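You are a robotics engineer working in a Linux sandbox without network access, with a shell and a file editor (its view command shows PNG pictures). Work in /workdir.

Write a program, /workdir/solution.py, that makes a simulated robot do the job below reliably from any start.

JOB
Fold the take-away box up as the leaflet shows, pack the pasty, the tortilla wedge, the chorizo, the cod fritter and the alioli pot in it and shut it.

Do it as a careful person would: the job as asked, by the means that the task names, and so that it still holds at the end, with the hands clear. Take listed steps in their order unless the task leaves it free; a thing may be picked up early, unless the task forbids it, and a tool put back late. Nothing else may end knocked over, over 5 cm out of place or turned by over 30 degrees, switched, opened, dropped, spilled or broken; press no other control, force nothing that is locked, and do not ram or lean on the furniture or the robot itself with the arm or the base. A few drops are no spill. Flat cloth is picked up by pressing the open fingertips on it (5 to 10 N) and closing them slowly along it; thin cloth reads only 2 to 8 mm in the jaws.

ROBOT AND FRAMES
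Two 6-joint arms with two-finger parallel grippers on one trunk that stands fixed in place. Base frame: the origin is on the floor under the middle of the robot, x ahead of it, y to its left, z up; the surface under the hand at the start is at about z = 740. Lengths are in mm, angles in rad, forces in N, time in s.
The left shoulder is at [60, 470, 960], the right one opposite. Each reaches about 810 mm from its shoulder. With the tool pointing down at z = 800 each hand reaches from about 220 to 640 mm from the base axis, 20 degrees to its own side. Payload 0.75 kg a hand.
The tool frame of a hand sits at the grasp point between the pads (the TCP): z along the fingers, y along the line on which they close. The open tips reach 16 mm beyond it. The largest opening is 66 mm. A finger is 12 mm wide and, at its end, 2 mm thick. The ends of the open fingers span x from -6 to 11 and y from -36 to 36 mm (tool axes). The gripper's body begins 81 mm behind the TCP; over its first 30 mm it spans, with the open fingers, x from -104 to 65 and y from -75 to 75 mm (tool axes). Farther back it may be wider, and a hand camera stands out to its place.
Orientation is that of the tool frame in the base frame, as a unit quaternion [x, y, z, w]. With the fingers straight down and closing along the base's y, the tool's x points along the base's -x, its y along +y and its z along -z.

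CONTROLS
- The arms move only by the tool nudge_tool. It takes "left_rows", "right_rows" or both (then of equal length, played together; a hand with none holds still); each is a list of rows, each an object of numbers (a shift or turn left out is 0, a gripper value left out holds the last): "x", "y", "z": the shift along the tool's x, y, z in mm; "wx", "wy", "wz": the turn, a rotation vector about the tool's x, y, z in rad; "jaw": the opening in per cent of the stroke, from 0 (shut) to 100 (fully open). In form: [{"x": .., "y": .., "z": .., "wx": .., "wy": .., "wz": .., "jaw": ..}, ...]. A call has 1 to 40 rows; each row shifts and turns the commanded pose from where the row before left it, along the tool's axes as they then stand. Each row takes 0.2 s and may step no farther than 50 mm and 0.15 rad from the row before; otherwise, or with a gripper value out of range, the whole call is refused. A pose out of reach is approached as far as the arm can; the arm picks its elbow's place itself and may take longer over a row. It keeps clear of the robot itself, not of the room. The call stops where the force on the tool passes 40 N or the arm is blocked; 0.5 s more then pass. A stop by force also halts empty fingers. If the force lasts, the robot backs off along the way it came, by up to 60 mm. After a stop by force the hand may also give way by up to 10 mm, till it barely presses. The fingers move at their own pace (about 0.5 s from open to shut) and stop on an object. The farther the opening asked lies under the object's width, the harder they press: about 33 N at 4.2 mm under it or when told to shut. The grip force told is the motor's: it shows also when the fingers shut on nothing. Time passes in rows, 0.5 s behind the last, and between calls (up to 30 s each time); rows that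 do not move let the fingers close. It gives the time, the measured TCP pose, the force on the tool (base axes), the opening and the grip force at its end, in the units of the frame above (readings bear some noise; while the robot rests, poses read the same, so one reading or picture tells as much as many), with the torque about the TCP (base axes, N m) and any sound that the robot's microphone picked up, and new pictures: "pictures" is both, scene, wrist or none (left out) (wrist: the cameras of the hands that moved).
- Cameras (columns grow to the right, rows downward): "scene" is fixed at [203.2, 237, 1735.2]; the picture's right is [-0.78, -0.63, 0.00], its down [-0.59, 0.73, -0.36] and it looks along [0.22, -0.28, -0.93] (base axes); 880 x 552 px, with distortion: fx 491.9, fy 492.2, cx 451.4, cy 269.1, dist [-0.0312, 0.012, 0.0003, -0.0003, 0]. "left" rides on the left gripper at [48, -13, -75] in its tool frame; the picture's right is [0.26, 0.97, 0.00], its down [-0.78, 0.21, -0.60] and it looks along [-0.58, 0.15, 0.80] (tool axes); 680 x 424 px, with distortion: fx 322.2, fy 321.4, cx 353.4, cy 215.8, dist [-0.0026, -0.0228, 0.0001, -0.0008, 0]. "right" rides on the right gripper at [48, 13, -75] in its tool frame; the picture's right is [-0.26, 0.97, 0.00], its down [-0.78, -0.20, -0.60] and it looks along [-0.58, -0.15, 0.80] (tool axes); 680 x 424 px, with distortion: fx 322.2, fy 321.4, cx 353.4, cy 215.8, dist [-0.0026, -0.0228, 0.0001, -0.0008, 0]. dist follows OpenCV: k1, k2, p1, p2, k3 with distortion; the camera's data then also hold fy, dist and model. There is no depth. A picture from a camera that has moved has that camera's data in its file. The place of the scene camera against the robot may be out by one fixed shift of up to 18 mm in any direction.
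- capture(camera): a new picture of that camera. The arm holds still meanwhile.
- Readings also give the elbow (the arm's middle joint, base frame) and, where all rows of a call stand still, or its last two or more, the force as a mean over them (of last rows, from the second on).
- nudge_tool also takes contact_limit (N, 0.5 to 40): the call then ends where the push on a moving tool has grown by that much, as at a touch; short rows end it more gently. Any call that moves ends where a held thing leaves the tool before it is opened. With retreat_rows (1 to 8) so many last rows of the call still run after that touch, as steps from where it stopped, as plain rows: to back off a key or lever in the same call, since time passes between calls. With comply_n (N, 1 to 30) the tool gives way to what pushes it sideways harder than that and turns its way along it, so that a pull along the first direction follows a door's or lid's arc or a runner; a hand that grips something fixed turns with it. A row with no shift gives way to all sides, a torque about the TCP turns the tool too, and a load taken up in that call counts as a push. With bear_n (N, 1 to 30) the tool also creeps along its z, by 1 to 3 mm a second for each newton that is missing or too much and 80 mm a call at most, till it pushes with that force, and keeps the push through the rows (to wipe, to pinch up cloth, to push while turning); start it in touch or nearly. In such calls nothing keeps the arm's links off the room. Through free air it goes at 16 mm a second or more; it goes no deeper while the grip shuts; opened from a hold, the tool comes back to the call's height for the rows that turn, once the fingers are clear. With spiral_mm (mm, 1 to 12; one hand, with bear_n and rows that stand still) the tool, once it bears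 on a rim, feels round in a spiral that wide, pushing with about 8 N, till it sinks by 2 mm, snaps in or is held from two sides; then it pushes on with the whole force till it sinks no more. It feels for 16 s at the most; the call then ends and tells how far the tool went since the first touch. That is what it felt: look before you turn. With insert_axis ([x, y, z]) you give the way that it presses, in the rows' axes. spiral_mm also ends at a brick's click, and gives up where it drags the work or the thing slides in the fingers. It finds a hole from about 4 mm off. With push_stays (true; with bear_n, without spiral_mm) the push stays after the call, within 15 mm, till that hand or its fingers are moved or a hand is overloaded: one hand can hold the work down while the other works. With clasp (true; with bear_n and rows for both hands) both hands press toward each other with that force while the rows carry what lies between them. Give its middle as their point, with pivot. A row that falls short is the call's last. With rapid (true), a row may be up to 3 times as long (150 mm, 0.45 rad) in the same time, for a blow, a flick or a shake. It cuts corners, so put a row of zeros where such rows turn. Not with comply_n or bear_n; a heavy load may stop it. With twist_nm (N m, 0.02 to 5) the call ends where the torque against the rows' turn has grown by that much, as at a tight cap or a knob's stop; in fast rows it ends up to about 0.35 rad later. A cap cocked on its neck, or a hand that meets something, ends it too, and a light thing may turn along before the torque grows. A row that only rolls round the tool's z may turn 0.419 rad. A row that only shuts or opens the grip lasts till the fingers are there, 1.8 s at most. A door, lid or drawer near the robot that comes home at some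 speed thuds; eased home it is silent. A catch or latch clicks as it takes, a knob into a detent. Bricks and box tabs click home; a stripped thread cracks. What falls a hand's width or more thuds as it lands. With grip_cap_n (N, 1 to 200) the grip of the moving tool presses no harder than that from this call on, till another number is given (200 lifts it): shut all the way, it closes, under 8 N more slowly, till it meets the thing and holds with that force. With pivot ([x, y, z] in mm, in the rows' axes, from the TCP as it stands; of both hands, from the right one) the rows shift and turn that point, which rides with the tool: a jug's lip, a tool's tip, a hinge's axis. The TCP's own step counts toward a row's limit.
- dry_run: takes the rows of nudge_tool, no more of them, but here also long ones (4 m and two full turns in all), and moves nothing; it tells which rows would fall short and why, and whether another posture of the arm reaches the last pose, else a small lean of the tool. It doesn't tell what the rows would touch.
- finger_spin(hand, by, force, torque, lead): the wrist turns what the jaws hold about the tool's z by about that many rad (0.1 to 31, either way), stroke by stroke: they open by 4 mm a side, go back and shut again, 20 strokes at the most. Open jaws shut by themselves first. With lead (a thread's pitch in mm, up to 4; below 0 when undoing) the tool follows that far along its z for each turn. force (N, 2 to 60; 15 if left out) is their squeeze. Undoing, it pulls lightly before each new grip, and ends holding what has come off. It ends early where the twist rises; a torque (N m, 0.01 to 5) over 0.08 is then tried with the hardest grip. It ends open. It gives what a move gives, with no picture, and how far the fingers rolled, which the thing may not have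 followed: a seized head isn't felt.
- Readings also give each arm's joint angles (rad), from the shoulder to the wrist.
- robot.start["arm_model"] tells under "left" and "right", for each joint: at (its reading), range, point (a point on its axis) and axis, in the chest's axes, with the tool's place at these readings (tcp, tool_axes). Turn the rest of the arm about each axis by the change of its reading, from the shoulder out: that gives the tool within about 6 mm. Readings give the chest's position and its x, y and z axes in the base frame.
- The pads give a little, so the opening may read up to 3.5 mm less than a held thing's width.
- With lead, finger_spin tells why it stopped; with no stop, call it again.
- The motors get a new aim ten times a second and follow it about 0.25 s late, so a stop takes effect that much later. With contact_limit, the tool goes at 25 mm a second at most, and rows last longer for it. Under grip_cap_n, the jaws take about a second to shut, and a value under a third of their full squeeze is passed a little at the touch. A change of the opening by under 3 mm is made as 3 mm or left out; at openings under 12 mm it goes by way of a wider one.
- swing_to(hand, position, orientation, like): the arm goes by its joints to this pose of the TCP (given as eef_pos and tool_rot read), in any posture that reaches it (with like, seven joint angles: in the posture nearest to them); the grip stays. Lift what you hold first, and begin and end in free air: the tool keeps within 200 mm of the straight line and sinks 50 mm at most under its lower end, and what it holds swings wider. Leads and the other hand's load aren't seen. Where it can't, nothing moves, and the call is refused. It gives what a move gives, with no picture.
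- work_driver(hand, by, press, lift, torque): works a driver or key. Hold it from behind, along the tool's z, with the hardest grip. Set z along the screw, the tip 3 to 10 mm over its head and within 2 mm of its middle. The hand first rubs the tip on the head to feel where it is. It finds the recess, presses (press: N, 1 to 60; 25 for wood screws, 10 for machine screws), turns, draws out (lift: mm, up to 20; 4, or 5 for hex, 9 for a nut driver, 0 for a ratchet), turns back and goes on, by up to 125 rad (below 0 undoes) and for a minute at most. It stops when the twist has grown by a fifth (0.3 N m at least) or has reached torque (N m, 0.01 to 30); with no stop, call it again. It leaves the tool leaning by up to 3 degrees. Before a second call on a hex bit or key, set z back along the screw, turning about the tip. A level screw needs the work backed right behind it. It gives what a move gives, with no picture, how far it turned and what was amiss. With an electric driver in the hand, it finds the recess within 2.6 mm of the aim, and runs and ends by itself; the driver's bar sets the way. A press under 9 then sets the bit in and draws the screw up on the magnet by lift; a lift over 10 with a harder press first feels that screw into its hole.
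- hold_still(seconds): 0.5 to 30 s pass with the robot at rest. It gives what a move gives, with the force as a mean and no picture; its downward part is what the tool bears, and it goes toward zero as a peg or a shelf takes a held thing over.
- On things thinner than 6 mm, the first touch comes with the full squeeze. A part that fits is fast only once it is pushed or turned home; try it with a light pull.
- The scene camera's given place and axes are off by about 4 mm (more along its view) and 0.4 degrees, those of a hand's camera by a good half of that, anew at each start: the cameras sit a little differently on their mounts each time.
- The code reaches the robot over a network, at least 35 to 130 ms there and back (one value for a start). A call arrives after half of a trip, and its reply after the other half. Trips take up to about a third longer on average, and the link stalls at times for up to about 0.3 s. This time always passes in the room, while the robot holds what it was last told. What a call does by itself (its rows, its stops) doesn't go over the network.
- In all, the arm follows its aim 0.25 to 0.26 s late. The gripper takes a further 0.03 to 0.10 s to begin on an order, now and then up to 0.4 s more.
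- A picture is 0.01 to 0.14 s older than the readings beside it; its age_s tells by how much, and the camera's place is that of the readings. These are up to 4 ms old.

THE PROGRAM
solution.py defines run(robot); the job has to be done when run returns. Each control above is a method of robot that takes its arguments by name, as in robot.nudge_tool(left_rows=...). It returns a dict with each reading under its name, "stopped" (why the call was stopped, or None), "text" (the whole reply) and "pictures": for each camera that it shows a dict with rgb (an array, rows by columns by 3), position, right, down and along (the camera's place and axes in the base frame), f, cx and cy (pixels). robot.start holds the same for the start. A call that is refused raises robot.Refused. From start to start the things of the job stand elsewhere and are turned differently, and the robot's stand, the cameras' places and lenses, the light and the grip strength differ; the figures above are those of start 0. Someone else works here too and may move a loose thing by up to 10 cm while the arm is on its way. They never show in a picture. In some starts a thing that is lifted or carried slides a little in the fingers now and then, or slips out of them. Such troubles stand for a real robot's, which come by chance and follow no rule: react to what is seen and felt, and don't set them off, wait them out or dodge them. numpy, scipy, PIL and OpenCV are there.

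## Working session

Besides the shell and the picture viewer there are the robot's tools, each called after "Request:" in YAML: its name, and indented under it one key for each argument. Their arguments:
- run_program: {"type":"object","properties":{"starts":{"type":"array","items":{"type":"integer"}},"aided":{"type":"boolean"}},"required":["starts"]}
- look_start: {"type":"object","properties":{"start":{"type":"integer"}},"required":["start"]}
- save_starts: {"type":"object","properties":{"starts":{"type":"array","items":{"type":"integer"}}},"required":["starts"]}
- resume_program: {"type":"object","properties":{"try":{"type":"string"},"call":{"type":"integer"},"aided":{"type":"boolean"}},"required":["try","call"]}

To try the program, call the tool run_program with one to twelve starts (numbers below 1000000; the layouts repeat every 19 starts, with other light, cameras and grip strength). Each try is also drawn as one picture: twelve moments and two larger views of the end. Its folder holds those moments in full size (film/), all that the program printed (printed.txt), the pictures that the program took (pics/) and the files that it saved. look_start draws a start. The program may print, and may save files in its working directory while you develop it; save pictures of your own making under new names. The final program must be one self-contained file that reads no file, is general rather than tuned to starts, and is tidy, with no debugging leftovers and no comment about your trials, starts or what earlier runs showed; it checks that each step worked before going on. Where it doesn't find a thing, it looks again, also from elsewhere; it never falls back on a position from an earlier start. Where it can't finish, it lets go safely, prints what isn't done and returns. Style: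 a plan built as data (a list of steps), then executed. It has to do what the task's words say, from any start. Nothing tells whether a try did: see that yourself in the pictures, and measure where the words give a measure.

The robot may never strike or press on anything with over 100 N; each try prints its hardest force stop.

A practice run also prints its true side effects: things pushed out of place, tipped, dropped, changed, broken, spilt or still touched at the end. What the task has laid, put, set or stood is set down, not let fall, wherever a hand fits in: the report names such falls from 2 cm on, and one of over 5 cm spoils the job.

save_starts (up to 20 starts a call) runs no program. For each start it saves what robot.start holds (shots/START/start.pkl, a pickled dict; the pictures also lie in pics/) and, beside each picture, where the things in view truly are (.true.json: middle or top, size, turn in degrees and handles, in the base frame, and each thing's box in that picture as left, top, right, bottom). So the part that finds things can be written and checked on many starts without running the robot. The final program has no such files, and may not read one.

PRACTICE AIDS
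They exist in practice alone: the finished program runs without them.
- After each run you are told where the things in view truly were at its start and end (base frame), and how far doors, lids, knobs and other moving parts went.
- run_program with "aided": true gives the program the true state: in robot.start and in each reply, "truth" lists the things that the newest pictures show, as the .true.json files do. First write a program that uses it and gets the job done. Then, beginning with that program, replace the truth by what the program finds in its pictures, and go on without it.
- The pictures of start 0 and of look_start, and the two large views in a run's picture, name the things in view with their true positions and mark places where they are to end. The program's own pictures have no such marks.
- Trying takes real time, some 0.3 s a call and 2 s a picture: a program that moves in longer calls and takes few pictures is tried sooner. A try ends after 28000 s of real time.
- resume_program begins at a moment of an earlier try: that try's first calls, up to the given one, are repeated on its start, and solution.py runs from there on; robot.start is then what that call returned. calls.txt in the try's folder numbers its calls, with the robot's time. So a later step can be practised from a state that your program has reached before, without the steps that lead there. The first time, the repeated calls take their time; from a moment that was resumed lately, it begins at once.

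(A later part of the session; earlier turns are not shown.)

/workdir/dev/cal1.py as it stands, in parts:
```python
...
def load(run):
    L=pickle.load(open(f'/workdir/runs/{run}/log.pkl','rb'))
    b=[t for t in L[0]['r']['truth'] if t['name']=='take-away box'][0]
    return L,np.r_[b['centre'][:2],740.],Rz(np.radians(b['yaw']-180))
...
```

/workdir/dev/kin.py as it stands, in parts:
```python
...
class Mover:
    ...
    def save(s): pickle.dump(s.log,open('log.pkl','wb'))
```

```bash
cd /workdir/dev; cat arm.py ctl.py box.py
```

```text
"""Folds the take-away box, packs the five foods in it and shuts it."""
import re
from typing import NamedTuple

import cv2
import numpy as np
from scipy.ndimage import map_coordinates
from scipy.optimize import least_squares
from scipy.spatial.transform import Rotation

# ---------------------------------------------------------------- geometry

EX, EY, EZ = np.eye(3)
TABLE = 740.0
rad = np.radians


class Trouble(Exception):
    """A step can't be done."""


def vec(*v):
    return np.array(v, float)


def unit(v):
    return np.asarray(v, float) / np.linalg.norm(v)


def turn(v):
    return cv2.Rodrigues(np.asarray(v, float))[0]


def turn_vector(R):
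    return Rotation.from_matrix(R).as_rotvec()


def rx(a):
    c, s = np.cos(a), np.sin(a)
    return np.array([[1, 0, 0], [0, c, -s], [0, s, c]])


def ry(a):
    c, s = np.cos(a), np.sin(a)
    return np.array([[c, 0, s], [0, 1, 0], [-s, 0, c]])


def rz(a):
    c, s = np.cos(a), np.sin(a)
    return np.array([[c, -s, 0], [s, c, 0], [0, 0, 1]])


def wrap(a):
    return (a + np.pi) % (2 * np.pi) - np.pi


def block_distance(points, low, high):
    return np.linalg.norm(np.maximum(np.maximum(low - points, points - high), 0), axis=-1)


def axes(z, y):
    """Tool axes with the fingers along z, closing as nearly along y as may be."""
    z = unit(z)
    y = unit(np.asarray(y, float) - z * np.dot(y, z))
    return np.stack([np.cross(y, z), y, z], 1)


def hand(closing, lean=0.0, toward=0.0):
    """Tool axes, in degrees: pointing down and closing along one bearing, then pointed toward another."""
    upright = axes(-EZ, rz(rad(closing)) @ EX)
    return turn(-(rz(rad(toward)) @ EY) * rad(lean)) @ upright


# ---------------------------------------------------------------- the arms

JOINT_RANGE = np.array([[-3.054, 3.054], [-1.815, 1.2217], [0.035, 3.107],
                        [-3.054, 3.054], [-1.8326, 2.199], [-3.054, 3.054]])
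UPPER_ARM, FOREARM, WRIST_TO_TCP = vec(59.55, 0, 300), 300.0, 199.7
COMPLIANCE = vec(7.6, 3.2, 3.0, 14, 4.5, 30) / 1000  # rad per N m
OPEN = 66.0


def fingertip(finger, gap):
    """Middle of a fingertip's inner edge in the tool frame; finger is -1, 1, or 0 for the point between."""
    return vec(4.2, finger * max(gap / 2 - 0.4, 0), 16)


def hand_balls(gap):
    """Balls that enclose the hand, in the tool frame: middle and radius."""
    fingers = [(x, side * (gap / 2 + y), z, r) for side in (-1, 1)
               for x, y, z, r in ((4, 2, 11, 6), (4, 5, -4, 11), (2, 9, -26, 17), (0, 12, -55, 23))]
    body = [(0, y, -103, 30) for y in (-48, 0, 48)] + [(48, y, -80, 22) for y in (-15, 15)]
    return np.array(fingers + body + [(-45, 0, -108, 30), (-78, 0, -108, 28), (0, 0, -150, 40)], float)


class Pose(NamedTuple):
    """A point of the tool (local) is to be at this point, with these axes and this opening, and to push so hard."""
    point: np.ndarray
    axes: np.ndarray
    local: np.ndarray = fingertip(0, 0)
    gap: float = None
    push: np.ndarray = np.zeros(3)


class Arm:
    """One arm: its kinematics, how it differs from its readings, and how it trails its command."""

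    def __init__(self, side, reply):
        self.side = side
        model = reply["arm_model"][side]
        self.shoulder = vec(*model["point"][1]) + np.round(reply["chest position"], -1)
        self.signs = vec(-1, 1, 1, -1, 1, -1) if side == "left" else np.ones(6)
        self.errors = np.zeros(15)  # joint offsets, shift of the base, shift and turn of the camera
        self.read(reply)
        self.take_command(self.q)

    def read(self, reply):
        self.gap = reply[self.side + "_finger_gap"]
        self.force = vec(*reply[self.side + "_wrist_force"])
        R = Rotation.from_quat(reply[self.side + "_tool_rot"]).as_matrix()
        listed = vec(*reply[self.side + "_joint angles"])[[0, 1, 3, 4, 5, 6]] * self.signs
        q = self.inverse(vec(*reply[self.side + "_eef_pos"]), R, listed[4] < 0)
        self.q = q if q is not None and np.abs(q - listed).max() < 0.03 else listed

    def chain(self, q):
        """Points on the six axes, their directions, and the tool's pose."""
        waist = rz(q[0])
        upper = waist @ ry(q[1])
        fore = upper @ ry(q[2])
        rolled = fore @ rz(q[3])
        R = rolled @ ry(q[4]) @ rz(q[5])
        elbow = self.shoulder + upper @ UPPER_ARM
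        wrist = elbow + fore[:, 2] * FOREARM
        points = [self.shoulder, self.shoulder, elbow, wrist, wrist, wrist]
        directions = [EZ, waist[:, 1], waist[:, 1], fore[:, 2], rolled[:, 1], R[:, 2]]
        return points, directions, wrist + R[:, 2] * WRIST_TO_TCP, R

    def forward(self, q):
        return self.chain(q)[2:]

    def inverse(self, p, R, flipped=False):
        w = p - R[:, 2] * WRIST_TO_TCP - self.shoulder
        length, crook = np.linalg.norm(UPPER_ARM), np.arctan2(UPPER_ARM[0], UPPER_ARM[2])
        cosine = (w @ w - length ** 2 - FOREARM ** 2) / (2 * length * FOREARM)
        if abs(cosine) > 1:
            return None
        bend = np.arccos(cosine)
        q0 = np.arctan2(w[1], w[0])
        q1 = (np.arctan2(np.hypot(w[0], w[1]), w[2]) - crook
              - np.arctan2(FOREARM * np.sin(bend), length + FOREARM * cosine))
        M = (rz(q0) @ ry(q1 + bend + crook)).T @ R
        q3, q4, q5 = np.arctan2(M[1, 2], M[0, 2]), np.arccos(np.clip(M[2, 2], -1, 1)), np.arctan2(M[2, 1], -M[2, 0])
        if flipped:
            q3, q4, q5 = wrap(q3 + np.pi), -q4, wrap(q5 + np.pi)
        return vec(q0, q1, bend + crook, q3, q4, q5)

    def pose(self, q=None, errors=None):
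        """Where the tool truly is at these readings."""
        e = self.errors if errors is None else errors
        p, R = self.forward((self.q if q is None else q) + e[:6])
        return p + e[6:9], R

    def point(self, local):
        p, R = self.pose()
        return p + R @ local

    def balls(self, q, gap):
        points, _, p, R = self.chain(q + self.errors[:6])
        local = hand_balls(gap)
        middles = np.vstack([p + local[:, :3] @ R.T, np.linspace(points[3], points[2], 5)])
        return middles + self.errors[6:9], np.r_[local[:, 3], [40] * 5]

    def solve(self, p, R):
        """The readings that put the tool truly there, or None where the joints can't do it."""
        q = self.inverse(p - self.errors[6:9], R)
        if q is None:
            return None
        q = q - self.errors[:6]
        inside = np.minimum(q - JOINT_RANGE[:, 0], JOINT_RANGE[:, 1] - q).min() > 0.04
        return q if inside and q[2] > 0.35 and q[4] > 0.12 else None

    def reach(self, p, R):
        q = self.solve(p, R)
        if q is None:
            raise Trouble(f"the {self.side} hand can't reach {np.round(p)}")
        return q

    def lag(self, q):
        """Reading minus command, per joint, while it turns forward and while it turns backward."""
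        points, directions, _, R = self.chain(q)
        elbow, wrist = points[2], points[3]
        masses = [(0.79, 0.3 * self.shoulder + 0.7 * elbow), (0.73, 0.37 * elbow + 0.63 * wrist),
                  (0.72, wrist + 91 * R[:, 2] - 12 * R[:, 0])]
        out = np.cross(directions[1], EZ)
        shoulder = sum(m * (c - self.shoulder) @ out for m, c in masses) * 9.81e-3
        bend = sum(m * (c - elbow) @ out for m, c in masses[1:]) * 9.81e-3
        roll = 0.08 * np.cross(masses[2][1] - wrist, -EZ) @ directions[3]
        return (vec(-3, 1.5 + 0.5 * shoulder, -4 + bend, roll - 3, -3.8, -2.5) / 1000,
                vec(3, 4 + 4.25 * shoulder, -1.2 + 5.9 * max(bend, 0), roll + 3, 3.8, 2.5) / 1000)

    def strain(self, q, point, push):
        """How far the joints give when the tool pushes at this point."""
        points, directions = self.chain(q)[:2]
        return COMPLIANCE * [d @ np.cross(point - a, push) / 1000 for a, d in zip(points, directions)]

    def commands(self, path, last):
        """Joint commands under which the soft joints run on from last along this path."""
        out = []
        for q in path:
            self.heading = np.clip(self.heading + (q - last) / 0.003, 0, 1)
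            ahead, behind = self.lag(q)
            out.append(q - behind + self.heading * (behind - ahead))
            last = q
        return out

    def take_command(self, q):
        """Notes a joint command that was reached by other means than a known path."""
        ahead, behind = self.lag(q)
        self.command, self.aim, self.strained, self.push = self.forward(q), self.q, self.q, np.zeros(3)
        self.heading = np.clip((behind - (self.q - q)) / (behind - ahead), 0, 1)

    def rows(self, commands, gaps):
        p, R = self.command
        out = []
        for q, gap in zip(commands, gaps):
            P, Q = self.forward(q)
            row = dict(zip(("x", "y", "z", "wx", "wy", "wz"), map(float, np.r_[R.T @ (P - p), turn_vector(R.T @ Q)])))
            if gap is not None:
                row["jaw"] = float(np.clip(gap / OPEN * 100, 0, 100))
            out.append(row)
            p, R = P, Q
        return out


STAND = vec(-400, -900, 0), vec(170, 900, 833)
TRAY_SIDE = vec(230, -400, 0), vec(670, -90, 777)
LEAFLET = 600.0  # its foot is no nearer than this, and it leans back


class Rig:
    """The robot: moves its arms and takes its pictures."""

    def __init__(self, robot):
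        self.robot = robot
        self.arms = {side: Arm(side, robot.start) for side in ("left", "right")}
        self.left, self.right = self.arms.values()
        self.reply = robot.start

    def call(self, name, **arguments):
        self.reply = getattr(self.robot, name)(**arguments)
        for arm in self.arms.values():
            arm.read(self.reply)
        return self.reply

    def anchor(self, arm):
        """Gives the arm an absolute command where it stands, so that the rows have a known origin."""
        q = arm.q - sum(arm.lag(arm.q)) / 2
        p, R = arm.forward(q)
        like = np.insert(q * arm.signs, 2, 0.0)
        self.call("swing_to", hand=arm.side, position=p.tolist(), like=like.tolist(),
                  orientation=Rotation.from_matrix(R).as_quat().tolist())
        arm.take_command(q)

    def play(self, paths, free=False, loose=False, **options):
        """Runs each arm along its path of (joint readings, their strain, opening, push), a row for each.

        With loose, it is no mishap that the card slips from between the fingers.
        """
        first = 0
        while first < len(next(iter(paths.values()))):
            rows, ends = {}, {}
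            for arm, path in paths.items():
                joints, strains, gaps, pushes = zip(*path[first:first + 40])
                strained = np.add(joints, strains)
                commands = arm.commands(strained, arm.q if free and not first else arm.strained)
                rows[arm.side + "_rows"] = arm.rows(commands, gaps)
                ends[arm] = arm.forward(commands[-1]), joints[-1], strained[-1], pushes[-1]
            reply = self.call("nudge_tool", **rows, **options)
            stop = reply["stopped"] or next((reply[key] for key in reply if "out of reach" in key), None)
            if stop:
                for arm in paths:
                    arm.take_command(arm.q)
                if not (loose and "left the tool" in stop):
                    raise Trouble(stop)
                row = re.search(r"row (\d+)", stop)
                first += max(int(row[1]) - 1, 0) if row else 0
                continue
            for arm, end in ends.items():
                arm.command, arm.aim, arm.strained, arm.push = end
            first += 40

    def together(self, moves, step=20.0, **options):
        """Moves each tool straight through its poses, in step with the other."""
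        paths = {arm: [] for arm in moves}
        now = {arm: (*arm.pose(arm.aim), arm.push) for arm in moves}
        for poses in zip(*moves.values()):
            count = 1
            for (p, R, before), (target, Q, local, _, push) in zip(now.values(), poses):
                count = max(count, np.linalg.norm(target - p - R @ local) / step, np.linalg.norm(push - before) / 7,
                            np.linalg.norm(turn_vector(R.T @ Q)) * max(150 / step, 9))
            count = int(np.ceil(count))
            for arm, (target, Q, local, gap, push) in zip(moves, poses):
                p, R, before = now[arm]
                start, swing = p + R @ local, turn_vector(R.T @ Q)
                for t in np.arange(1, count + 1) / count:
                    S, point, force = R @ turn(swing * t), start + (target - start) * t, before + (push - before) * t
                    q = arm.reach(point - S @ local, S)
                    paths[arm].append((q, arm.strain(q, point, force), gap, force))
                now[arm] = target - Q @ local, Q, push
        self.play(paths, **options)

    def line(self, arm, poses, **options):
        self.together({arm: poses}, **options)

    def clearance(self, arm, gap, box):
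        """A function that tells, for a list of postures, how far the arm keeps from all that is known to be there."""
        other = self.right if arm is self.left else self.left
        middles, radii = other.balls(other.q, other.gap)
        card = box.distances() if box else None

        def measure(postures):
            points, sizes = map(np.concatenate, zip(*(arm.balls(q, gap) for q in postures)))
            rooms = [points[:, 2] - TABLE, (LEAFLET - points[:, 0] + 0.36 * (points[:, 2] - TABLE)) * 0.94,
                     block_distance(points, *STAND), block_distance(points, *TRAY_SIDE),
                     (np.linalg.norm(points[:, None] - middles, axis=2) - radii).min(1)]
            room = np.min(rooms + ([card(points)] if card else []), 0) - sizes
            return room.reshape(len(postures), -1).min(1)

        return measure

    def travel(self, arm, pose, box):
        """Goes through free air, joint by joint evenly, and by way of other postures where something is in the way."""
        start, goal = arm.aim, arm.reach(pose.point - pose.axes @ pose.local, pose.axes)
        measure = self.clearance(arm, max(arm.gap, pose.gap or 0), box)
        ends = measure([start, goal])

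        def postures(vias):
            corners, path = [start, *vias, goal], []
            for a, b in zip(corners, corners[1:]):
                count = int(np.ceil(max(np.abs(b - a)[:3].sum() / 0.07, np.abs(b - a)[3:].sum() / 0.1, 1)))
                path += list(np.linspace(a, b, count + 1)[1:])
            return path

        def shortfall(path):
            rows = np.arange(1, len(path) + 1)
            wanted = np.minimum(np.minimum(ends[0] - 2 + 2 * rows, ends[1] - 2 + 2 * (len(path) - rows)), 35)
            return (wanted - measure(path)).max()

        def drawn(q):
            p, R = arm.pose(q)
            ways = [arm.solve(p + up * EZ - back * R[:, 2], R) for up, back in ((50, 0), (110, 0), (0, 60), (170, 0))]
            return [way for way in ways if way is not None] + [q - lift * vec(0, 1, 0, 0, 0, 0) for lift in (0.2, 0.4)]

        firsts, lasts = drawn(start), drawn(goal)
        routes = [[]] + [[q] for q in firsts + lasts] + [[a, b] for a in firsts for b in lasts]
        routes += [[a, (a + b) / 2 - vec(0, lift, 0, 0, 0, 0), b] for a in firsts for b in lasts for lift in (0.25, 0.5)]
        best, least = None, np.inf
        for path in sorted(map(postures, routes), key=len):
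            short = shortfall(path) if np.min(path, 0)[1] > -1.2 else np.inf
            if short < least:
                best, least = path, short
            if least <= 0:
                break
        if least > 25:
            raise Trouble(f"the {arm.side} hand finds no free way")
        self.play({arm: [(q, np.zeros(6), pose.gap, np.zeros(3)) for q in best]}, free=True)

    def picture(self, camera):
        return self.robot.capture(camera=camera)["pictures"][camera]


# ---------------------------------------------------------------- the box

CARD = 3.0


def mirrored(half):
    return half + [(-x, y) for x, y in reversed(half)]


def blank_panels():
    """Each panel of the flat blank: its parent, a point on its crease, the way out from there, and its outline.

    The origin is the middle of the floor; y points to the front wall and x to the far side.
    """
    panels = {
        "floor": (None, (0, 0), (0, 1), mirrored([(96.5, 101.5), (96.5, -101.5)])),
        "front": ("floor", (0, 101.5), (0, 1), mirrored([(97, 149.5), (97, 101.5)])),
        "rim": ("front", (0, 149.5), (0, 1), mirrored([(93, 156.3), (93, 149.5)])),
        "liner": ("rim", (0, 156.3), (0, 1),
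                  mirrored([(37, 203), (38, 206), (70, 206), (71, 203), (91, 203), (93, 156.3)])),
        "back": ("floor", (0, -101.5), (0, -1), mirrored([(96.5, -101.5), (96.5, -149.5)])),
        "lid": ("back", (0, -149.5), (0, -1), mirrored([(92, -149.5), (92, -342.5)])),
        "flap": ("lid", (0, -342.5), (0, -1), mirrored([(89, -342.5), (76, -382.5)])),
    }
    paired = {
        "side": ("floor", (96.5, 0), (1, 0), [(96.5, 100), (144.5, 100), (144.5, -100), (96.5, -100)]),
        "front ear": ("side", (121, 98), (0, 1), [(99, 158), (133, 158), (143, 138), (143, 98), (99, 98)]),
        "back ear": ("side", (121, -98), (0, -1), [(99, -98), (143, -98), (143, -134), (133, -154), (99, -154)]),
        "wing": ("lid", (92, -255), (1, 0),
                 [(92, -154), (105, -160.5), (116, -171), (132, -198), (132, -321), (92, -337)]),
    }
    for where, sign in (("near ", -1), ("far ", 1)):
        for name, (parent, point, out, outline) in paired.items():
            flip = vec(sign, 1)
            panels[where + name] = (where + parent if parent in paired else parent, flip * point, flip * out,
                                    (flip * outline)[::sign])
    return {name: (parent, vec(*point, CARD / 2), vec(*out, 0), np.array(outline, float))
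            for name, (parent, point, out, outline) in panels.items()}


PANELS = blank_panels()


class Box:
    """Where the floor of the box is, and how far each crease is folded, in degrees."""

    def __init__(self, p, R, folds=None):
        self.p, self.R, self.folds = p, R, dict(folds or {})

    @property
    def yaw(self):
        return np.degrees(np.arctan2(self.R[1, 0], self.R[0, 0]))

    def lying(self, x, y, yaw):
        return Box(vec(x, y, TABLE), rz(rad(yaw)), self.folds)

    def folded(self, folds):
        return Box(self.p, self.R, {**self.folds, **folds})

    def tipped(self, point, axis, angle):
        """The box turned as a whole about a line of its own."""
        R = self.R @ turn(axis * rad(angle))
        return Box(self.p + (self.R - R) @ point, R, self.folds)

    def frame(self, panel="floor"):
        """The shift and turn that take this panel from the flat drawing to its place."""
        parent, point, out, _ = PANELS[panel]
        if parent is None:
            return self.p, self.R
        p, R = self.frame(parent)
        fold = turn(np.cross(out, EZ) * rad(self.folds.get(panel, 0)))
        return p + R @ (point - fold @ point), R @ fold

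    def place(self, point, panel="floor"):
        p, R = self.frame(panel)
        return p + np.asarray(point, float) @ R.T

    def distances(self):
        """A function that tells how far points are from the card."""
        slabs = [(*self.frame(name), outline.min(0), outline.max(0)) for name, (*_, outline) in PANELS.items()]

        def measure(points):
            nearest = np.full(len(points), np.inf)
            for p, R, low, high in slabs:
                local = (points - p) @ R
                nearest = np.minimum(nearest, block_distance(local, np.r_[low, 0], np.r_[high, CARD]))
            return nearest

        return measure
```

```bash
cd /workdir/dev; cat fold.py lid.py
```

```text
def steps(*marks, by=5.0):
    """Values that run from each mark to the next in even steps, without the first."""
    return np.concatenate([np.linspace(a, b, int(abs(b - a) / by) + 2)[1:] for a, b in zip(marks, marks[1:])])


class Crease:
    """The plane across a crease, for one hand: out runs toward the free edge of the unfolded panel."""

    def __init__(self, box, panel, inner, shift=(0, 0, 0)):
        parent, point, out, _ = PANELS[panel]
        self.origin = box.place(point + shift, parent)
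        R = box.frame(parent)[1]
        self.out, self.up, self.inner = R @ out, R[:, 2], inner

    def way(self, angle):
        return np.cos(rad(angle)) * self.out + np.sin(rad(angle)) * self.up

    def on(self, angle, r, lift=0.0):
        """A point of the panel, r from the crease and lift above its middle plane."""
        return self.origin + r * self.way(angle) + lift * self.way(angle + 90)

    def tool(self, angle):
        """Jaws across the crease, the fingers pointing at it along the panel as folded by this angle."""
        return axes(-self.way(angle), self.inner * self.way(angle + 90))


class Grip(NamedTuple):
    """A hold on the faces of a panel: where the fingertips lie on the flat blank, and where they point."""
    panel: str
    spot: tuple
    bearing: float
    inner: int

    def pose(self, box, back=0.0, gap=None, push=np.zeros(3)):
        p, R = box.frame(self.panel)
        tool = R @ axes(rz(rad(self.bearing)) @ EX, self.inner * EZ)
        return Pose(p + R @ vec(*self.spot, CARD / 2) - back * tool[:, 2], tool, gap=gap, push=push)


FLAP = Grip("flap", (0, -355), 90, 1)


def slide(rig, arm, box, goal, closing=0):
    """Presses both fingertips on the floor of the box and takes it along to the goal."""

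    def pose(b, z, press=0):
        return Pose(b.place(z * EZ), hand(b.yaw + closing), gap=OPEN, push=-press * EZ)

    rig.travel(arm, pose(box, 75), box)
    rig.line(arm, [pose(box, 10)], step=15)
    rig.line(arm, [pose(box, CARD), pose(box, CARD, 12)], step=3)
    rig.line(arm, [pose(goal, CARD, 12)], step=10)
    rig.line(arm, [pose(goal, CARD), pose(goal, 10), pose(goal, 75)], step=15)


def lift_lid(rig, box, top=58, x=-20):
    """The left hand holds the back wall down while one right finger bears on the end of the flap and raises it."""
    left, right = rig.left, rig.right

    def pin(z, press=0):
        return Pose(box.place((x, -125, z)), box.R @ hand(180, 33, -90), vec(-0.6, 0, 16), OPEN, -press * EZ)

    rig.travel(left, pin(70), box)
    rig.line(left, [pin(12)], step=15)
    rig.line(left, [pin(CARD), pin(CARD, 22)], step=3)
    crease, length = Crease(box, "lid", 1, (x, 0, 0)), 233

    def tip(angle, back=-2, lift=-1.0, down=0, push=0, tool=None):
        return Pose(crease.on(angle, length + back, lift), crease.tool(tool or 77 - angle / 3), fingertip(-1, OPEN), OPEN,
                    -down * EZ - push * crease.way(angle))

    rig.travel(right, tip(0, 10, 80), box)
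    rig.line(right, [tip(0, 10, 8)], step=15)
    rig.line(right, [tip(0, 8), tip(0, 8, down=16)], step=3)
    rig.line(right, [tip(0, down=16)] + [tip(0, down=d, push=19) for d in (16, 13, 10, 7, 4, 2, 0)]
             + [tip(a, push=19) for a in np.r_[steps(0, 3, by=1), steps(3, 29, by=2.5)]], step=12); say('raised', right)
    rig.line(right, [tip(a, push=19) for a in steps(29, 9, by=4)] + [tip(9), tip(9, 14), tip(0, 14, 4, tool=55)]); say('back', right)

    def hook(a):
        return tip(a, np.interp(a, (0, 40), (-6, -26)), tool=np.interp(a, (20, 60), (55, 42)))

    rig.line(right, [tip(0, -6, 4, tool=55)] + [hook(a) for a in steps(0, top, by=4)]); say('top', right)
    rig.line(right, [hook(a) for a in steps(top, 20, by=6)], step=30)
    rig.line(right, [FLAP.pose(box.folded({"lid": 27, "flap": 8}), gap=g) for g in (OPEN, 0, 0, 0)], grip_cap_n=200); say('held', right)
    rig.line(left, [pin(CARD), pin(10), pin(90)], step=15); say('lid', right)
    return box.folded({"lid": 27, "flap": 8})


def rolled(box, edge, angle):
    """The box rolled about a lengthwise edge that stays on the table."""
    return box.tipped(vec(edge, 0, 0), EY * np.sign(edge), angle)


def take_askew(rig, box, grip, edge, folds, roll=27, skew=32):
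    """The right hand rolls the box to bring a panel off the table; the left takes it and both lay the box down again."""
    left, right = rig.left, rig.right
    rig.line(right, [FLAP.pose(rolled(box, edge, a)) for a in steps(0, roll)]); fresh(); say('rolled', right)

    def at(tilt, angle, **options):
        return grip.pose(rolled(box, edge, tilt).folded(folds(angle)), **options)

    rig.travel(left, at(roll - 2, skew, back=75, gap=OPEN), rolled(box, edge, roll))
    rig.line(left, [at(roll - 2, skew)], step=15); say('around')
    rig.line(left, [at(roll - 2, skew, gap=0)] * 4, grip_cap_n=200, pictures='both'); say('shut')
    tilts = steps(roll - 2, 0, by=3)
    rig.together({left: [at(a, skew + (roll - 2 - a) * 1.4) for a in tilts],
                  right: [FLAP.pose(rolled(box, edge, a)) for a in tilts]}, step=30); say('laid')
    return skew + (roll - 2) * 1.4


def fold_side(rig, box, grip, edge):
    arm = rig.left

    def at(angle, **options):
        return grip.pose(box.folded({grip.panel: angle}), **options)

    angle = take_askew(rig, box, grip, edge, lambda a: {grip.panel: a})
    rig.line(arm, [at(a, push=-3 * EZ) for a in steps(angle, 141)], step=30); say('over')
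    rig.call('hold_still', seconds=3)
    rig.line(arm, [at(a) for a in steps(141, 84, by=7)], step=30)
    rig.line(arm, [at(84, gap=30)] * 2 + [at(82, back=80)]); say('free')
    return box.folded({grip.panel: 81})


def drag(rig, box, x, y, yaw=0):
    goal = box.lying(x, y, yaw)
    rig.line(rig.right, [FLAP.pose(goal)], step=15)
    return goal


NEAR = Grip("near side", (-123, 0), 15, 1)
FAR = Grip("far side", (124, 40), 205, 1)


def fold_ear(rig, box, grip, top=155, wait=3):
    arm = rig.left

    def at(angle, **options):
        return grip.pose(box.folded({grip.panel: angle}), **options)

    rig.travel(arm, at(0, back=50, gap=40), box)
    rig.line(arm, [at(0)], step=15)
    rig.line(arm, [at(0, gap=0)] * 3 + [at(a) for a in steps(0, top, by=6)], step=30); say('over'); rig.call('hold_still', seconds=wait)
    rig.line(arm, [at(a) for a in steps(top, 100, by=6)] + [at(92, gap=26), at(85), at(85, back=50)], step=30); say('free')
    return box.folded({grip.panel: 84})


EARS = [Grip("far back ear", (126, -128), 180, 1), Grip("far front ear", (126, 128), 180, -1),
        Grip("near front ear", (-126, 128), 0, -1), Grip("near back ear", (-126, -128), 0, 1)]

LINER = Grip("liner", (0, 182), -90, -1)


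def front(wall, rim, liner):
    return {"front": wall, "rim": rim, "liner": liner}


def raise_front(rig, box, roll=25):
    left, right = rig.left, rig.right

    def at(wall, rim, liner, along=0, down=0, tilt=0, **options):
        shape = rolled(box, -96.5, tilt).folded(front(wall, rim, liner))
        return LINER.pose(shape, push=-along * shape.frame("front")[1][:, 1] - down * EZ, **options)

    def sweep(a, b, count):
        return [at(*values) for values in np.linspace(a, b, count + 1)[1:]]

    rig.line(right, [FLAP.pose(rolled(box, -96.5, a)) for a in steps(0, roll)]); fresh(); say('rolled', right)
    first = 11, 13, 11, 0, 0, roll - 2
    rig.travel(left, at(*first, back=75, gap=OPEN), rolled(box, -96.5, roll))
    rig.line(left, [at(*first)], step=15); say('around')
    rig.line(left, [at(*first, gap=0)] * 4, grip_cap_n=200, pictures='both'); say('shut')
    laid = 24, 32, 13, 14, 0, 0
    rig.line(left, sweep(first, (15, 14, 12, 10, 0, roll - 2), 2))
    rig.together({left: sweep((15, 14, 12, 10, 0, roll - 2), laid, 8),
                  right: [FLAP.pose(rolled(box, -96.5, a)) for a in np.linspace(roll - 2, 0, 9)[1:]]}, step=30); say('laid')
    box = box.folded({"lid": 52})
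    rig.line(right, [FLAP.pose(box.folded({"lid": a})) for a in steps(27, 52)], step=30)
    keys = [laid[:5], (38, 74, 14, 12, 0), (14, 118, 14, 8, 3), (30, 104, 10, 10, 0), (66, 76, 5, 10, 0), (34, 70, 5, 0, 0)]
    for a, b in zip(keys, keys[1:]):
        rig.line(left, sweep(a, b, int(np.abs(np.subtract(b, a)).max() / 5) + 1), step=30); say(str(b))
        if b[1] > 110:
            rig.call('hold_still', seconds=3)
    rig.line(left, [at(32, 70, 5, gap=30)] * 2 + [at(32, 70, 5, back=60)], step=30); say('free')
    return box.folded(front(30, 70, 4))


def roll_over(rig, box, x=0):
    arm = rig.left

    def outer(wall, height):
        return box.folded({"front": wall}).place((x, 101.5 + height, 0), "front")

    def tool(lean):
        return box.R @ axes(rx(-rad(lean)) @ -EZ, EY)

    def behind(wall, push=0, back=0):
        R = tool(4)
        return Pose(outer(wall, 49) + (np.interp(wall, (30, 90), (9, 10)) - back) * R[:, 2], R, fingertip(1, OPEN), OPEN,
                    -push * (box.R[:, 1] + 0.25 * EZ))

    def astride(wall, depth, lean, gap, down, inward):
        return Pose(outer(wall, 48 - depth), tool(lean), fingertip(1, gap), gap, -inward * box.R[:, 1] - down * EZ)

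    start = box.folds["front"]
    ready = behind(start)._replace(point=behind(start).point + 8 * box.R[:, 1])
    rig.travel(arm, ready._replace(point=ready.point + 70 * EZ), box)
    rig.line(arm, [ready] + [behind(w, 7 * min((w - start) / 30, 1)) for w in steps(start, 80)], step=12); say('A')
    keys = [(80, 8, 4, OPEN, 2, 7), (80, 8, 52, OPEN, 2, 7), (80, 8, 52, 42, 2, 6), (77, 8, 10, 42, 7, 2), (90, 8, 10, 42, 7, 12),
            (90, 8, 40, 50, 2, 12), (90, 9, 10, 48, 5, 10)]
    for a, b in zip(keys, keys[1:]):
        count = int(np.abs(np.subtract(b, a) / vec(3, 3, 6, 5, 4, 4)).max()) + 1
        rig.line(arm, [astride(*values) for values in np.linspace(a, b, count + 1)[1:]], loose=True); say(str(b))

    def swung(y, z, lean, down, inward, gap=None):
        tip = box.place((x, y, z))
        g = (103 - y) * np.cos(rad(lean)) + max(-lean - 5.5, 0) * 0.017 * (49.5 - z)
        return Pose(tip, tool(lean), fingertip(-1, g), g if gap is None else gap, -inward * box.R[:, 1] - down * EZ)

    keys = [(55.5, 47, 10, 5, 10), (58, 34, 2, 12, 8), (62, 25, -4, 16, 7), (68, 18, -7, 16, 6), (73, 12, -7, 14, 6), (74, 4, -7, 12, 6), (82, 4, -7, 2, 4), (93, 4, -7, 0, 3)]
    for a, b in zip(keys, keys[1:]):
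        rig.line(arm, [swung(*values) for values in np.linspace(a, b, 5)[1:]], loose=True); say(str(b)); print('    tip', (arm.point(fingertip(-1, arm.gap)) - box.p) @ box.R)
    rig.line(arm, [swung(*keys[-1], gap=0)] * 6, pictures='both', loose=True); say('E')
    end = astride(90, 37, 0, 9, 0, 0)
    end = end._replace(gap=30, point=end.point - 4.5 * box.R[:, 1], local=fingertip(0, 0))
    rig.line(arm, [end] * 3); say('open')
    rig.line(arm, [end._replace(point=end.point + 80 * EZ)]); say('out')
    return box.folded(front(90, 90, 90))


def press_home(rig, box):
    arm = rig.left

    def pose(z, press=0):
        return Pose(box.place((0, 95.5, z)), box.R @ hand(0), gap=OPEN, push=-press * EZ)

    rig.travel(arm, pose(95), box)
    rig.line(arm, [pose(60), pose(53)], step=6); say('touch')
    for press in (10, 20, 28, 34):
        rig.line(arm, [pose(51, press)]); say(str(press))
    rig.line(arm, [pose(53), pose(62), pose(110)], step=15); say('off')


def pin(rig, arm, box, y, lean=28, press=18):
    """Holds the floor down with both fingertips, leaning away from the lid."""

    def pose(closing, z, force=0):
        R = box.R @ hand(closing, lean, -90)
        return Pose(box.place((0, y, z)), R, vec(-0.6 if R[2, 0] > 0 else 8.9, 0, 16), OPEN, -force * EZ)

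    closing = max((0, 180), key=lambda c: ease(arm, [pose(c, 0), pose(c, 0)]))
    rig.travel(arm, pose(closing, 80), box)
    rig.line(arm, [pose(closing, 12)], step=15)
    rig.line(arm, [pose(closing, CARD), pose(closing, CARD, press)], step=3)


def unpin(rig, arm):
    p, R = arm.pose(arm.aim)
    rig.line(arm, [Pose(p + up * EZ, R, np.zeros(3)) for up in (0, 8, 85)], step=15)


def raise_back(rig, box):
    right = rig.right

    def at(wall, lid, flap, **options):
        return FLAP.pose(box.folded({"back": wall, "lid": lid, "flap": flap}), **options)

    pin(rig, rig.left, box, -30); say('pinned')
    keys = [(0, 52, 8), (25, 36, 0), (58, 25, -4), (30, 31, 0)]
    for a, b in zip(keys, keys[1:]):
        rig.line(right, [at(*values) for values in np.linspace(a, b, 9)[1:]]); say(str(b), right)
        if b[0] > 50:
            rig.call("hold_still", seconds=3)
    rig.line(right, [at(*keys[-1], gap=OPEN)] * 3 + [at(*keys[-1], back=45)], loose=True); say('free', right)
    box = box.folded({"back": 30, "lid": 31, "flap": 0})
    unpin(rig, rig.left)
    rig.travel(right, Pose(vec(340, -330, 960), hand(90)), box)
    return box


def turn_round(rig, box, x, y, yaw):
    arm = rig.left

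    def at(b, z, gap=None):
        return Pose(b.place((97, -45, z)), b.R @ hand(SIGN), gap=gap)

    rig.travel(arm, at(box, 90, 40), box)
    rig.line(arm, [at(box, 24)], step=15)
    rig.line(arm, [at(box, 24, 0)] * 3, grip_cap_n=200); say('shut')
    way = [box.lying(*np.add(np.multiply((box.p[0], box.p[1], box.yaw), 1 - t), np.multiply((x, y, yaw), t))
                     + (20 * np.sin(np.pi * t), 0, 0)) for t in np.linspace(0, 1, 25)]
    rig.line(arm, [at(b, 27) for b in way]); say('turned')
    box = way[-1]
    rig.line(arm, [at(box, 24)] + [at(box, 24, 40)] * 3 + [at(box, 95)], step=15); say('free')
    return box


SIGN = 180


def ease(arm, poses):
    """How far these poses keep from the limits of the arm; under 0 where it can't run through them."""
    path = [arm.solve(pose.point - pose.axes @ pose.local, pose.axes) for pose in poses]
    if any(q is None for q in path):
        return -np.inf
    q = np.array(path)
    return min(np.minimum(q - JOINT_RANGE[:, 0], JOINT_RANGE[:, 1] - q).min() / 0.2, (q[:, 2].min() - 0.35) / 0.2,
               (q[:, 4].min() - 0.15) / 0.3, (0.8 - np.abs(np.diff(q, axis=0)).max()) / 0.3)


def slanted(panel, edge, bearing, inner, depth=23):
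    return Grip(panel, tuple(vec(*edge) + depth * vec(np.cos(rad(bearing)), np.sin(rad(bearing)))), bearing, inner)


def wing_grips(where, sign):
    return [(slanted(where + " wing", (sign * (126 + slant / 7.5), -323), 90 + sign * slant, inner), top)
            for slant, top in ((45, 152), (35, 148), (25, 144), (15, 138)) for inner in (1, -1)]


FLAP_GRIPS = [(slanted("flap", (x, -382.5), 90 + slant, inner), top)
              for top in (138, 125) for slant in (30, 20, 40) for x in (-45, 0) for inner in (1, -1)]


def fold_on_lid(rig, box, choices):
    arm = rig.left

    def merit(choice):
        grip, top = choice
        poses = [grip.pose(box, back=45)] + [grip.pose(box.folded({grip.panel: a})) for a in steps(0, top, by=10)]
        return min(ease(arm, poses), 1) + top / 25

    grip, top = max(choices, key=merit); print(grip, top, merit((grip, top)) - top / 25)

    def at(angle, **options):
        return grip.pose(box.folded({grip.panel: angle}), **options)

    rig.travel(arm, at(0, back=45, gap=50), box)
    rig.line(arm, [at(0)], step=15)
    rig.line(arm, [at(0, gap=0)] * 3); say('shut')
    rig.line(arm, [at(a) for a in steps(0, top, by=5)], step=30); say('over')
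    rig.call("hold_still", seconds=3)
    rest = 0.55 * top
    rig.line(arm, [at(a) for a in steps(top, rest + 8, by=6)] + [at(rest + 4, gap=30), at(rest), at(rest, back=50)],
             step=30, loose=True); say('free')
    return box.folded({grip.panel: rest})
```

```bash
cd /workdir/dev; cat dbg.py e6.py e9.py e10.py fake.py f3.py
```

```text
import pickle, os
np.set_printoptions(precision=1,suppress=True,linewidth=200)
SHORT={'right side':'sideN','left side':'sideF','right front ear':'earNf','left front ear':'earFf','right back ear':'earNb','left back ear':'earFb','front wall':'front','wall top':'top','inner wall':'inner','back wall':'back','lid':'lid','right lid wing':'wingN','left lid wing':'wingF','lid flap':'flap'}
class Spy:
    """Logs each call; keeps the latest truth."""
    def __init__(s,robot,start=None):
        s.r=robot; s.start=start or robot.start; s.Refused=robot.Refused; s.log=[]; s.ang={}; s.n=0; s.box=None; s.things={}; s.see(robot.start)
    def see(s,r):
        s.fresh={}
        for t in r.get('truth',[]):
            s.things[t['name']]=t
            if t['name']=='take-away box': s.box=t
            if 'now' in t and t['name'][14:] in SHORT: s.ang[SHORT[t['name'][14:]]]=s.fresh[SHORT[t['name'][14:]]]=t['now']
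        if any(w in r.get('text','') for w in ('sound','heard','click','thud')): print('   SOUND',[l for l in r['text'].split('\n') if any(w in l for w in ('sound','heard','click','thud'))],[k for k in r if 'sound' in k or 'heard' in k])
    def __getattr__(s,name):
        def f(**k):
            r=getattr(s.r,name)(**k); s.n+=1; s.see(r); s.log.append((name,k,{a:b for a,b in r.items() if a!='pictures'})); return r
        return f
    def frame(s): return np.r_[s.box['centre'][:2],TABLE],rz(rad(s.box['yaw']-180))
    def state(s): return (f"#{s.n} box {[int(x) for x in s.box['centre']]} y{s.box['yaw']:.0f} t{s.box['tilt']:.0f} " if s.box else f'#{s.n} ')+' '.join(f"{k}={v:.0f}{'' if k in s.fresh else '?'}" for k,v in s.ang.items() if abs(v)>1.9 and k in s.fresh and k not in G.get('hide',()))
def checkpoint(spy,rig,name,extra=None):
    pickle.dump(dict(n=spy.n,arms=rig.arms and {k:a.__dict__ for k,a in rig.arms.items()},ang=spy.ang,extra=extra),open(f'ck_{name}.pkl','wb')); print('CHECKPOINT',name,spy.n)
def begin(robot,ck=None,start=0):
    spy=Spy(robot)
    if 'arm_model' not in robot.start: spy.start=dict(robot.start,arm_model=pickle.load(open('/workdir/shots/0/start.pkl','rb'))['arm_model'])
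    rig=Rig(spy); extra=None
    if ck:
        d=pickle.load(open('/workdir/runs/'+ck,'rb')); spy.n=d['n']; spy.ang={**d['ang'],**spy.ang}; extra=d['extra']
        for k,a in d['arms'].items(): rig.arms[k].__dict__.update(a)
    elif start is not None:
        for k,e in pickle.load(open('/workdir/dev/errs.pkl','rb'))[start].items(): rig.arms[k].errors=e
    return spy,rig,extra
G={}
LONG={'sideN':'near side','sideF':'far side','earNf':'near front ear','earFf':'far front ear','earNb':'near back ear','earFb':'far back ear','top':'rim','inner':'liner','wingN':'near wing','wingF':'far wing'}
def say(tag,arm=None):
    spy,rig=G['spy'],G['rig']; arm=arm or G.get('arm') or rig.left
    print(tag,spy.state(),'| gap',arm.gap,'F',np.round(arm.force).astype(int),'gf %.0f'%rig.reply[arm.side+'_gripper_force'])
def truebox():
    spy=G['spy']; b=spy.box
    return Box(None,None,{LONG.get(k,k):v for k,v in spy.ang.items()}).lying(b['centre'][0],b['centre'][1],(b['yaw']%360)-180)
_begin=begin
def begin(*a,**k):
    r=_begin(*a,**k); G['spy'],G['rig']=r[:2]; return r
def fresh():
    G['rig'].call('nudge_tool',left_rows=[{}],pictures='scene')
def which(robot):
    for s in (0,13,16):
        if np.allclose(pickle.load(open(f'/workdir/shots/{s}/start.pkl','rb'))['left_eef_pos'],robot.start['left_eef_pos'],atol=3): return s
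def _pitch():
    fresh(); z=G['spy'].box['centre'][2]; return np.degrees(np.arcsin((z-741.5)/149.5))
def _where(box,pitch):
    b=truebox(); d=149.5*(1-np.cos(rad(pitch))); return Box(b.place((0,d,0)),b.R,box.folds)
G['pitch'],G['where']=_pitch,_where
def look(name='scene'): G['rig'].picture(name)
def seen_floated():
    pitch=_pitch(); return _where(truebox(),pitch),pitch
def seen(box):
    fresh(); t=truebox(); return Box(t.p,t.R,box.folds)
def run(robot):
    spy,rig,_=begin(robot,start=which(robot)); L,R=rig.left,rig.right
    try:
        rig.anchor(L); rig.anchor(R)
        b=truebox(); slide(rig,L,b,b.lying(380,350,-3)); fresh()
        b=lift_lid(rig,truebox())
        G['hide']=('flap','lid'); checkpoint(spy,rig,'lid',b.folds)
        b=seen(drag(rig,b,425,320))
        b=fold_side(rig,b,NEAR,144.5); b=iron_side(rig,seen(b),'near side')
        b=seen(drag(rig,b,350,335))
        b=fold_side(rig,b,FAR,-96.5); b=iron_side(rig,seen(b),'far side')
        b=seen(drag(rig,b,390,330))
        for g in EARS: b=fold_ear(rig,seen(b),g)
        b=seen(drag(rig,b,400,300))
        G['hide']+=('earNb','earFb'); checkpoint(spy,rig,'ears',b.folds)
        b=raise_front(rig,b); look(); b=seen(b); say('front')
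        checkpoint(spy,rig,'front',b.folds)
        b=roll_over(rig,b); look()
        checkpoint(spy,rig,'rolled',b.folds)
    except Trouble as e: print(e)
    finally: pickle.dump(spy.log,open('log.pkl','wb'))
def fine(tag):
    a=G['spy'].fresh; print(tag,{k:a.get(k) for k in('front','top','inner','sideN')},'gap',G['rig'].left.gap,G['rig'].reply['left_gripper_force'],np.round(G['rig'].left.force))
def run(robot):
    spy,rig,f=begin(robot,ck='061_start0/ck_rolled.pkl'); L,R=rig.left,rig.right
    G['hide']=('flap','lid','earNb','earFb')
    try:
        b=seen(Box(None,None,f))
        def at(z,lean,gap,down=0): return Pose(b.place((0,98.3,z)),b.R@axes(rx(-rad(lean))@-EZ,EY),gap=gap,push=-down*EZ)
        rig.travel(L,at(90,-3,30),b); rig.line(L,[at(12,-3,30)],step=12); fine('down')
        rig.line(L,[at(12,-3,0)]*7,grip_cap_n=6,loose=True); fine('cap6')
        rig.call('hold_still',seconds=3); fine('held')
        rig.line(L,[at(12,-3,0)]*5,grip_cap_n=12,loose=True); fine('cap12')
        rig.call('hold_still',seconds=3); fine('held')
        rig.line(L,[at(12,-3,0)]*5,grip_cap_n=200,loose=True); fine('cap200')
        rig.line(L,[at(12,-3,0)]*5,grip_cap_n=8,loose=True); fine('cap8')
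        rig.line(L,[at(12,-3,0,12)]*5,loose=True); fine('down12')
        rig.line(L,[at(12,-3,30)]*4,loose=True,grip_cap_n=200); fine('open')
        rig.line(L,[at(90,-3,30)]); fine('out')
        rig.call('hold_still',seconds=20); fine('held')
        checkpoint(spy,rig,'home',b.folds)
    except Trouble as e: print(e)
    finally: pickle.dump(spy.log,open('log.pkl','wb'))
def seen_lid(b):
    b=seen(b); a=G['spy'].ang; return b.folded({'back':a['back'],'lid':a['lid']})
def run(robot):
    spy,rig,f=begin(robot,ck='063_start0/ck_home.pkl'); L,R=rig.left,rig.right
    G['hide']=('earNb','earFb','earFf','earNf','top','inner','front','sideN','sideF')
    try:
        b=seen(Box(None,None,{**f,'near side':89,'far side':89}))
        b=seen(drag(rig,b,385,140))
        b=seen_lid(raise_back(rig,b)); say('back')
        b=seen_lid(turn_round(rig,b,385,100,-174)); say('turned'); look()
        pin(rig,R,b,35); b=seen_lid(b)
        checkpoint(spy,rig,'turned',b.folds)
        for g in (wing_grips('near',-1),wing_grips('far',1),FLAP_GRIPS): b=seen_lid(fold_on_lid(rig,b,g))
        unpin(rig,R); look()
        checkpoint(spy,rig,'wings',b.folds)
    except Trouble as e: print(e)
    finally: pickle.dump(spy.log,open('log.pkl','wb'))
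"""Offline reach and clearance check: python3 fake.py  (after build)"""
import pickle,sys,numpy as np
ns={}; exec(open('/workdir/solution.py').read(),ns); globals().update(ns)
start=pickle.load(open('/workdir/shots/0/start.pkl','rb'))
BODY=np.array([(x,y,z) for x,y in ((-25,75),(-25,-75),(25,75),(25,-75),(-104,25),(-104,-25),(65,30),(65,-30)) for z in (-81,-111)],float)
class Fake(Rig):
    def __init__(s):
        s.robot=type('R',(),dict(start=start)); Rig.__init__(s,s.robot); s.reset()
    def reset(s): s.m={}
    def anchor(s,a): pass
    def play(s,paths,free=False,**o):
        for arm,path in paths.items(): s.play1(arm,path)
    def play1(s,arm,path):
        m=s.m.setdefault(arm.side,dict(jump=0,table=1e9,stand=1e9,reach=0,q4=9,lim=9,xmax=0))
        for q,_,g,_ in path:
            p,R=arm.forward(q); B=p+BODY@R.T
            m['jump']=max(m['jump'],np.abs(q-arm.aim).max()); m['table']=min(m['table'],B[:,2].min()-740); m['stand']=min(m['stand'],np.maximum(B[:,0]-170,B[:,2]-833).min())
            m['reach']=max(m['reach'],np.linalg.norm(p-R[:,2]*WRIST_TO_TCP-arm.shoulder)); m['q4']=min(m['q4'],q[4]); m['lim']=min(m['lim'],np.minimum(q-JOINT_RANGE[:,0],JOINT_RANGE[:,1]-q).min())
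            m['xmax']=max(m['xmax'],(B[:,0]-.36*(B[:,2]-740)).max())
            arm.aim=arm.q=q; m['rows']=m.get('rows',0)+1
            if g is not None: arm.gap=g
        arm.push=path[-1][3]
        return True
def check(name,f,*a,**k):
    rig.reset()
    try: r=f(*a,**k)
    except Trouble as e: print(name,'TROUBLE',e); r=None
    for side,m in rig.m.items(): print(name,side,' '.join(f'{k} {v:.2f}' if abs(v)<9 else f'{k} {v:.0f}' for k,v in m.items()))
    return r
ns['fresh']=ns['say']=lambda *a,**k:None; ns['print']=lambda *a,**k:None
rig=Fake(); L,Rr=rig.left,rig.right
from fake import *
rig.call=lambda *a,**k:None
ns['print']=print
BASE={'near side':89,'far side':89,'near front ear':90,'far front ear':90,'near back ear':84,'far back ear':84,'front':90,'rim':85,'liner':95}
b=Box(None,None,{**BASE,'lid':52,'flap':8}).lying(400,300,0)
rig.travel(Rr,FLAP.pose(b),None); rig.travel(L,Pose(b.place((0,98,90)),hand(90)),None)
b=check('drag',drag,rig,b,385,140)
b=check('back',raise_back,rig,b)
for s in (180,):
    ns['SIGN']=s; c=check('turn',turn_round,rig,b,385,100,-174)
    if c: break
b=c
check('pin',pin,rig,Rr,b,35)
for g in (wing_grips('near',-1),wing_grips('far',1),FLAP_GRIPS): b=check('fold',fold_on_lid,rig,b,g)
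```

View /workdir/start0/pics/000_scene.png

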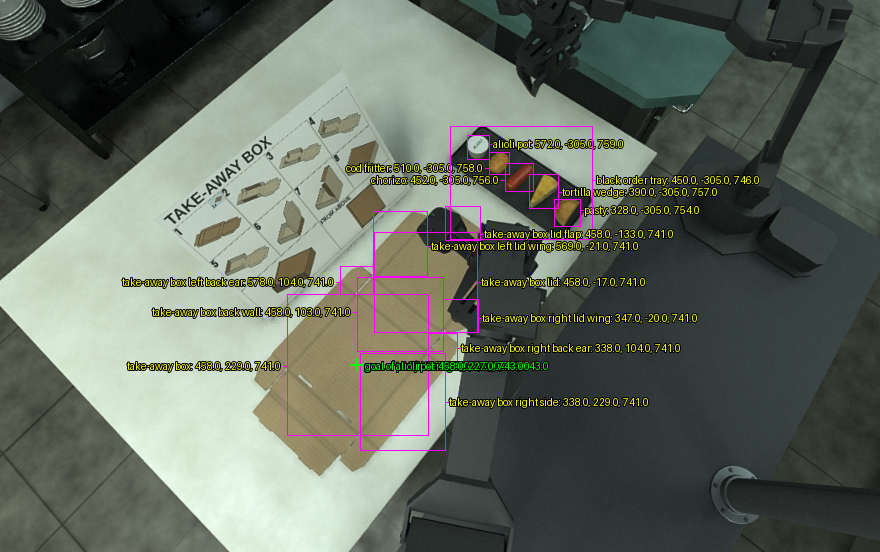

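```bash
cd /workdir; ls runs/064_start0 runs/064_start0/pics; cat start0/pics/000_scene.json | head -30; python3 -c "
import json
t=json.load(open('shots/0/pics/000_scene.true.json'))
for x in (t if isinstance(t,list) else t['things']): print(x)
" | cut -c1-420
```

```text
runs/064_start0:
calls.txt
ck_turned.pkl
ck_wings.pkl
film
film.png
log.pkl
pics
printed.txt
solution.py

runs/064_start0/pics:
171_scene.json
171_scene.png
173_scene.json
173_scene.png
185_scene.json
185_scene.png
194_scene.json
194_scene.png
195_scene.json
195_scene.png
199_scene.json
199_scene.png
208_scene.json
208_scene.png
217_scene.json
217_scene.png
224_scene.json
224_scene.png
226_scene.json
226_scene.png
{"position": [203.2, 237.0, 1735.2], "right": [-0.7782, -0.628, 0.0], "down": [-0.5865, 0.7269, -0.3573], "along": [0.2244, -0.2781, -0.934], "f": 491.9, "cx": 451.4, "cy": 269.1, "fy": 492.2, "dist": [-0.0312, 0.012, 0.0003, -0.0003, 0], "model": "radial", "age_s": 0.043}{'name': 'take-away box', 'centre': [458.0, 229.0, 741.0], 'size': [193.0, 203.0, 3.0], 'yaw': 180.0, 'tilt': 0, 'foot_top_z': [740.0, 743.0], 'box': [287, 294, 428, 435]}
{'name': 'pasty', 'centre': [328.0, -305.0, 754.0], 'size': [72.0, 39.0, 20.0], 'yaw': -86.0, 'tilt': 0, 'foot_top_z': [744.0, 764.0], 'box': [554, 199, 580, 226]}
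{'name': 'take-away box inside', 'top': [458.0, 227.0, 743.0], 'size': [166.0, 166.0], 'yaw': 180.0}
{'name': 'tortilla wedge', 'centre': [390.0, -305.0, 757.0], 'size': [79.0, 40.0, 26.0], 'yaw': -90.0, 'tilt': 0, 'foot_top_z': [744.0, 770.0], 'box': [529, 174, 558, 208]}
{'name': 'chorizo', 'centre': [452.0, -305.0, 756.0], 'size': [80.0, 27.0, 24.0], 'yaw': -96.0, 'tilt': 0, 'foot_top_z': [744.0, 768.0], 'box': [505, 163, 533, 191]}
{'name': 'cod fritter', 'centre': [510.0, -305.0, 758.0], 'size': [56.0, 41.0, 28.0], 'yaw': -82.0, 'tilt': 0, 'foot_top_z': [744.0, 772.0], 'box': [489, 152, 509, 174]}
{'name': 'alioli pot', 'centre': [572.0, -305.0, 759.0], 'size': [49.0, 49.0, 31.0], 'yaw': -90.0, 'tilt': 0, 'foot_top_z': [744.0, 775.0], 'box': [467, 135, 489, 159]}
{'name': 'black order tray', 'centre': [450.0, -305.0, 746.0], 'size': [130.0, 320.0, 12.0], 'yaw': -90.0, 'tilt': 0, 'foot_top_z': [740.0, 752.0], 'box': [450, 126, 592, 239]}
{'name': 'take-away box right back ear', 'centre': [338.0, 104.0, 741.0], 'handles': [[342.0, 84.0, 741.0]], 'moves': 'turns', 'axis': [-1.0, 0.0, 0.0], 'pivot': [337.0, 131.0, 741.0], 'now': 0.0, 'shut_open': [90.0, 0.0], 'box': [428, 333, 457, 367]}
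{'name': 'take-away box right lid wing', 'centre': [347.0, -20.0, 741.0], 'handles': [[334.0, -31.0, 741.0]], 'moves': 'turns', 'axis': [0.0, 1.0, 0.0], 'pivot': [366.0, -17.0, 741.0], 'now': 0.0, 'shut_open': [90.0, 0.0], 'box': [443, 299, 478, 332]}
{'name': 'take-away box lid flap', 'centre': [458.0, -133.0, 741.0], 'handles': [[458.0, -145.0, 741.0]], 'moves': 'turns', 'axis': [-1.0, 0.0, 0.0], 'pivot': [458.0, -113.0, 741.0], 'now': 0.0, 'shut_open': [90.0, 0.0], 'box': [445, 206, 480, 240]}
{'name': 'take-away box back wall', 'centre': [458.0, 103.0, 741.0], 'moves': 'turns', 'axis': [-1.0, 0.0, 0.0], 'pivot': [458.0, 128.0, 741.0], 'now': -0.0, 'shut_open': [90.0, 0.0], 'box': [357, 277, 443, 351]}
{'name': 'take-away box lid', 'centre': [458.0, -17.0, 741.0], 'moves': 'turns', 'axis': [-1.0, 0.0, 0.0], 'pivot': [458.0, 80.0, 741.0], 'now': 0.0, 'shut_open': [90.0, 0.0], 'box': [374, 232, 477, 332]}
{'name': 'take-away box right side', 'centre': [338.0, 229.0, 741.0], 'moves': 'turns', 'axis': [0.0, 1.0, 0.0], 'pivot': [362.0, 229.0, 741.0], 'now': 0.0, 'shut_open': [90.0, 0.0], 'box': [360, 353, 445, 450]}
{'name': 'take-away box left lid wing', 'centre': [569.0, -21.0, 741.0], 'handles': [[582.0, -31.0, 741.0]], 'moves': 'turns', 'axis': [0.0, -1.0, 0.0], 'pivot': [550.0, -17.0, 741.0], 'now': 0.0, 'shut_open': [90.0, 0.0], 'box': [373, 211, 427, 276]}
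{'name': 'take-away box left back ear', 'centre': [578.0, 104.0, 741.0], 'handles': [[569.0, 83.0, 741.0]], 'moves': 'turns', 'axis': [-1.0, 0.0, 0.0], 'pivot': [579.0, 131.0, 741.0], 'now': 0.0, 'shut_open': [90.0, 0.0], 'box': [340, 266, 373, 294]}
```

```bash
cd /workdir; python3 -c "
from PIL import Image
im=Image.open('runs/064_start0/pics/226_scene.png').crop((280,100,680,420)).resize((1200,960),Image.LANCZOS); im.save('view/a.png')"
```

```text
(no output)
```

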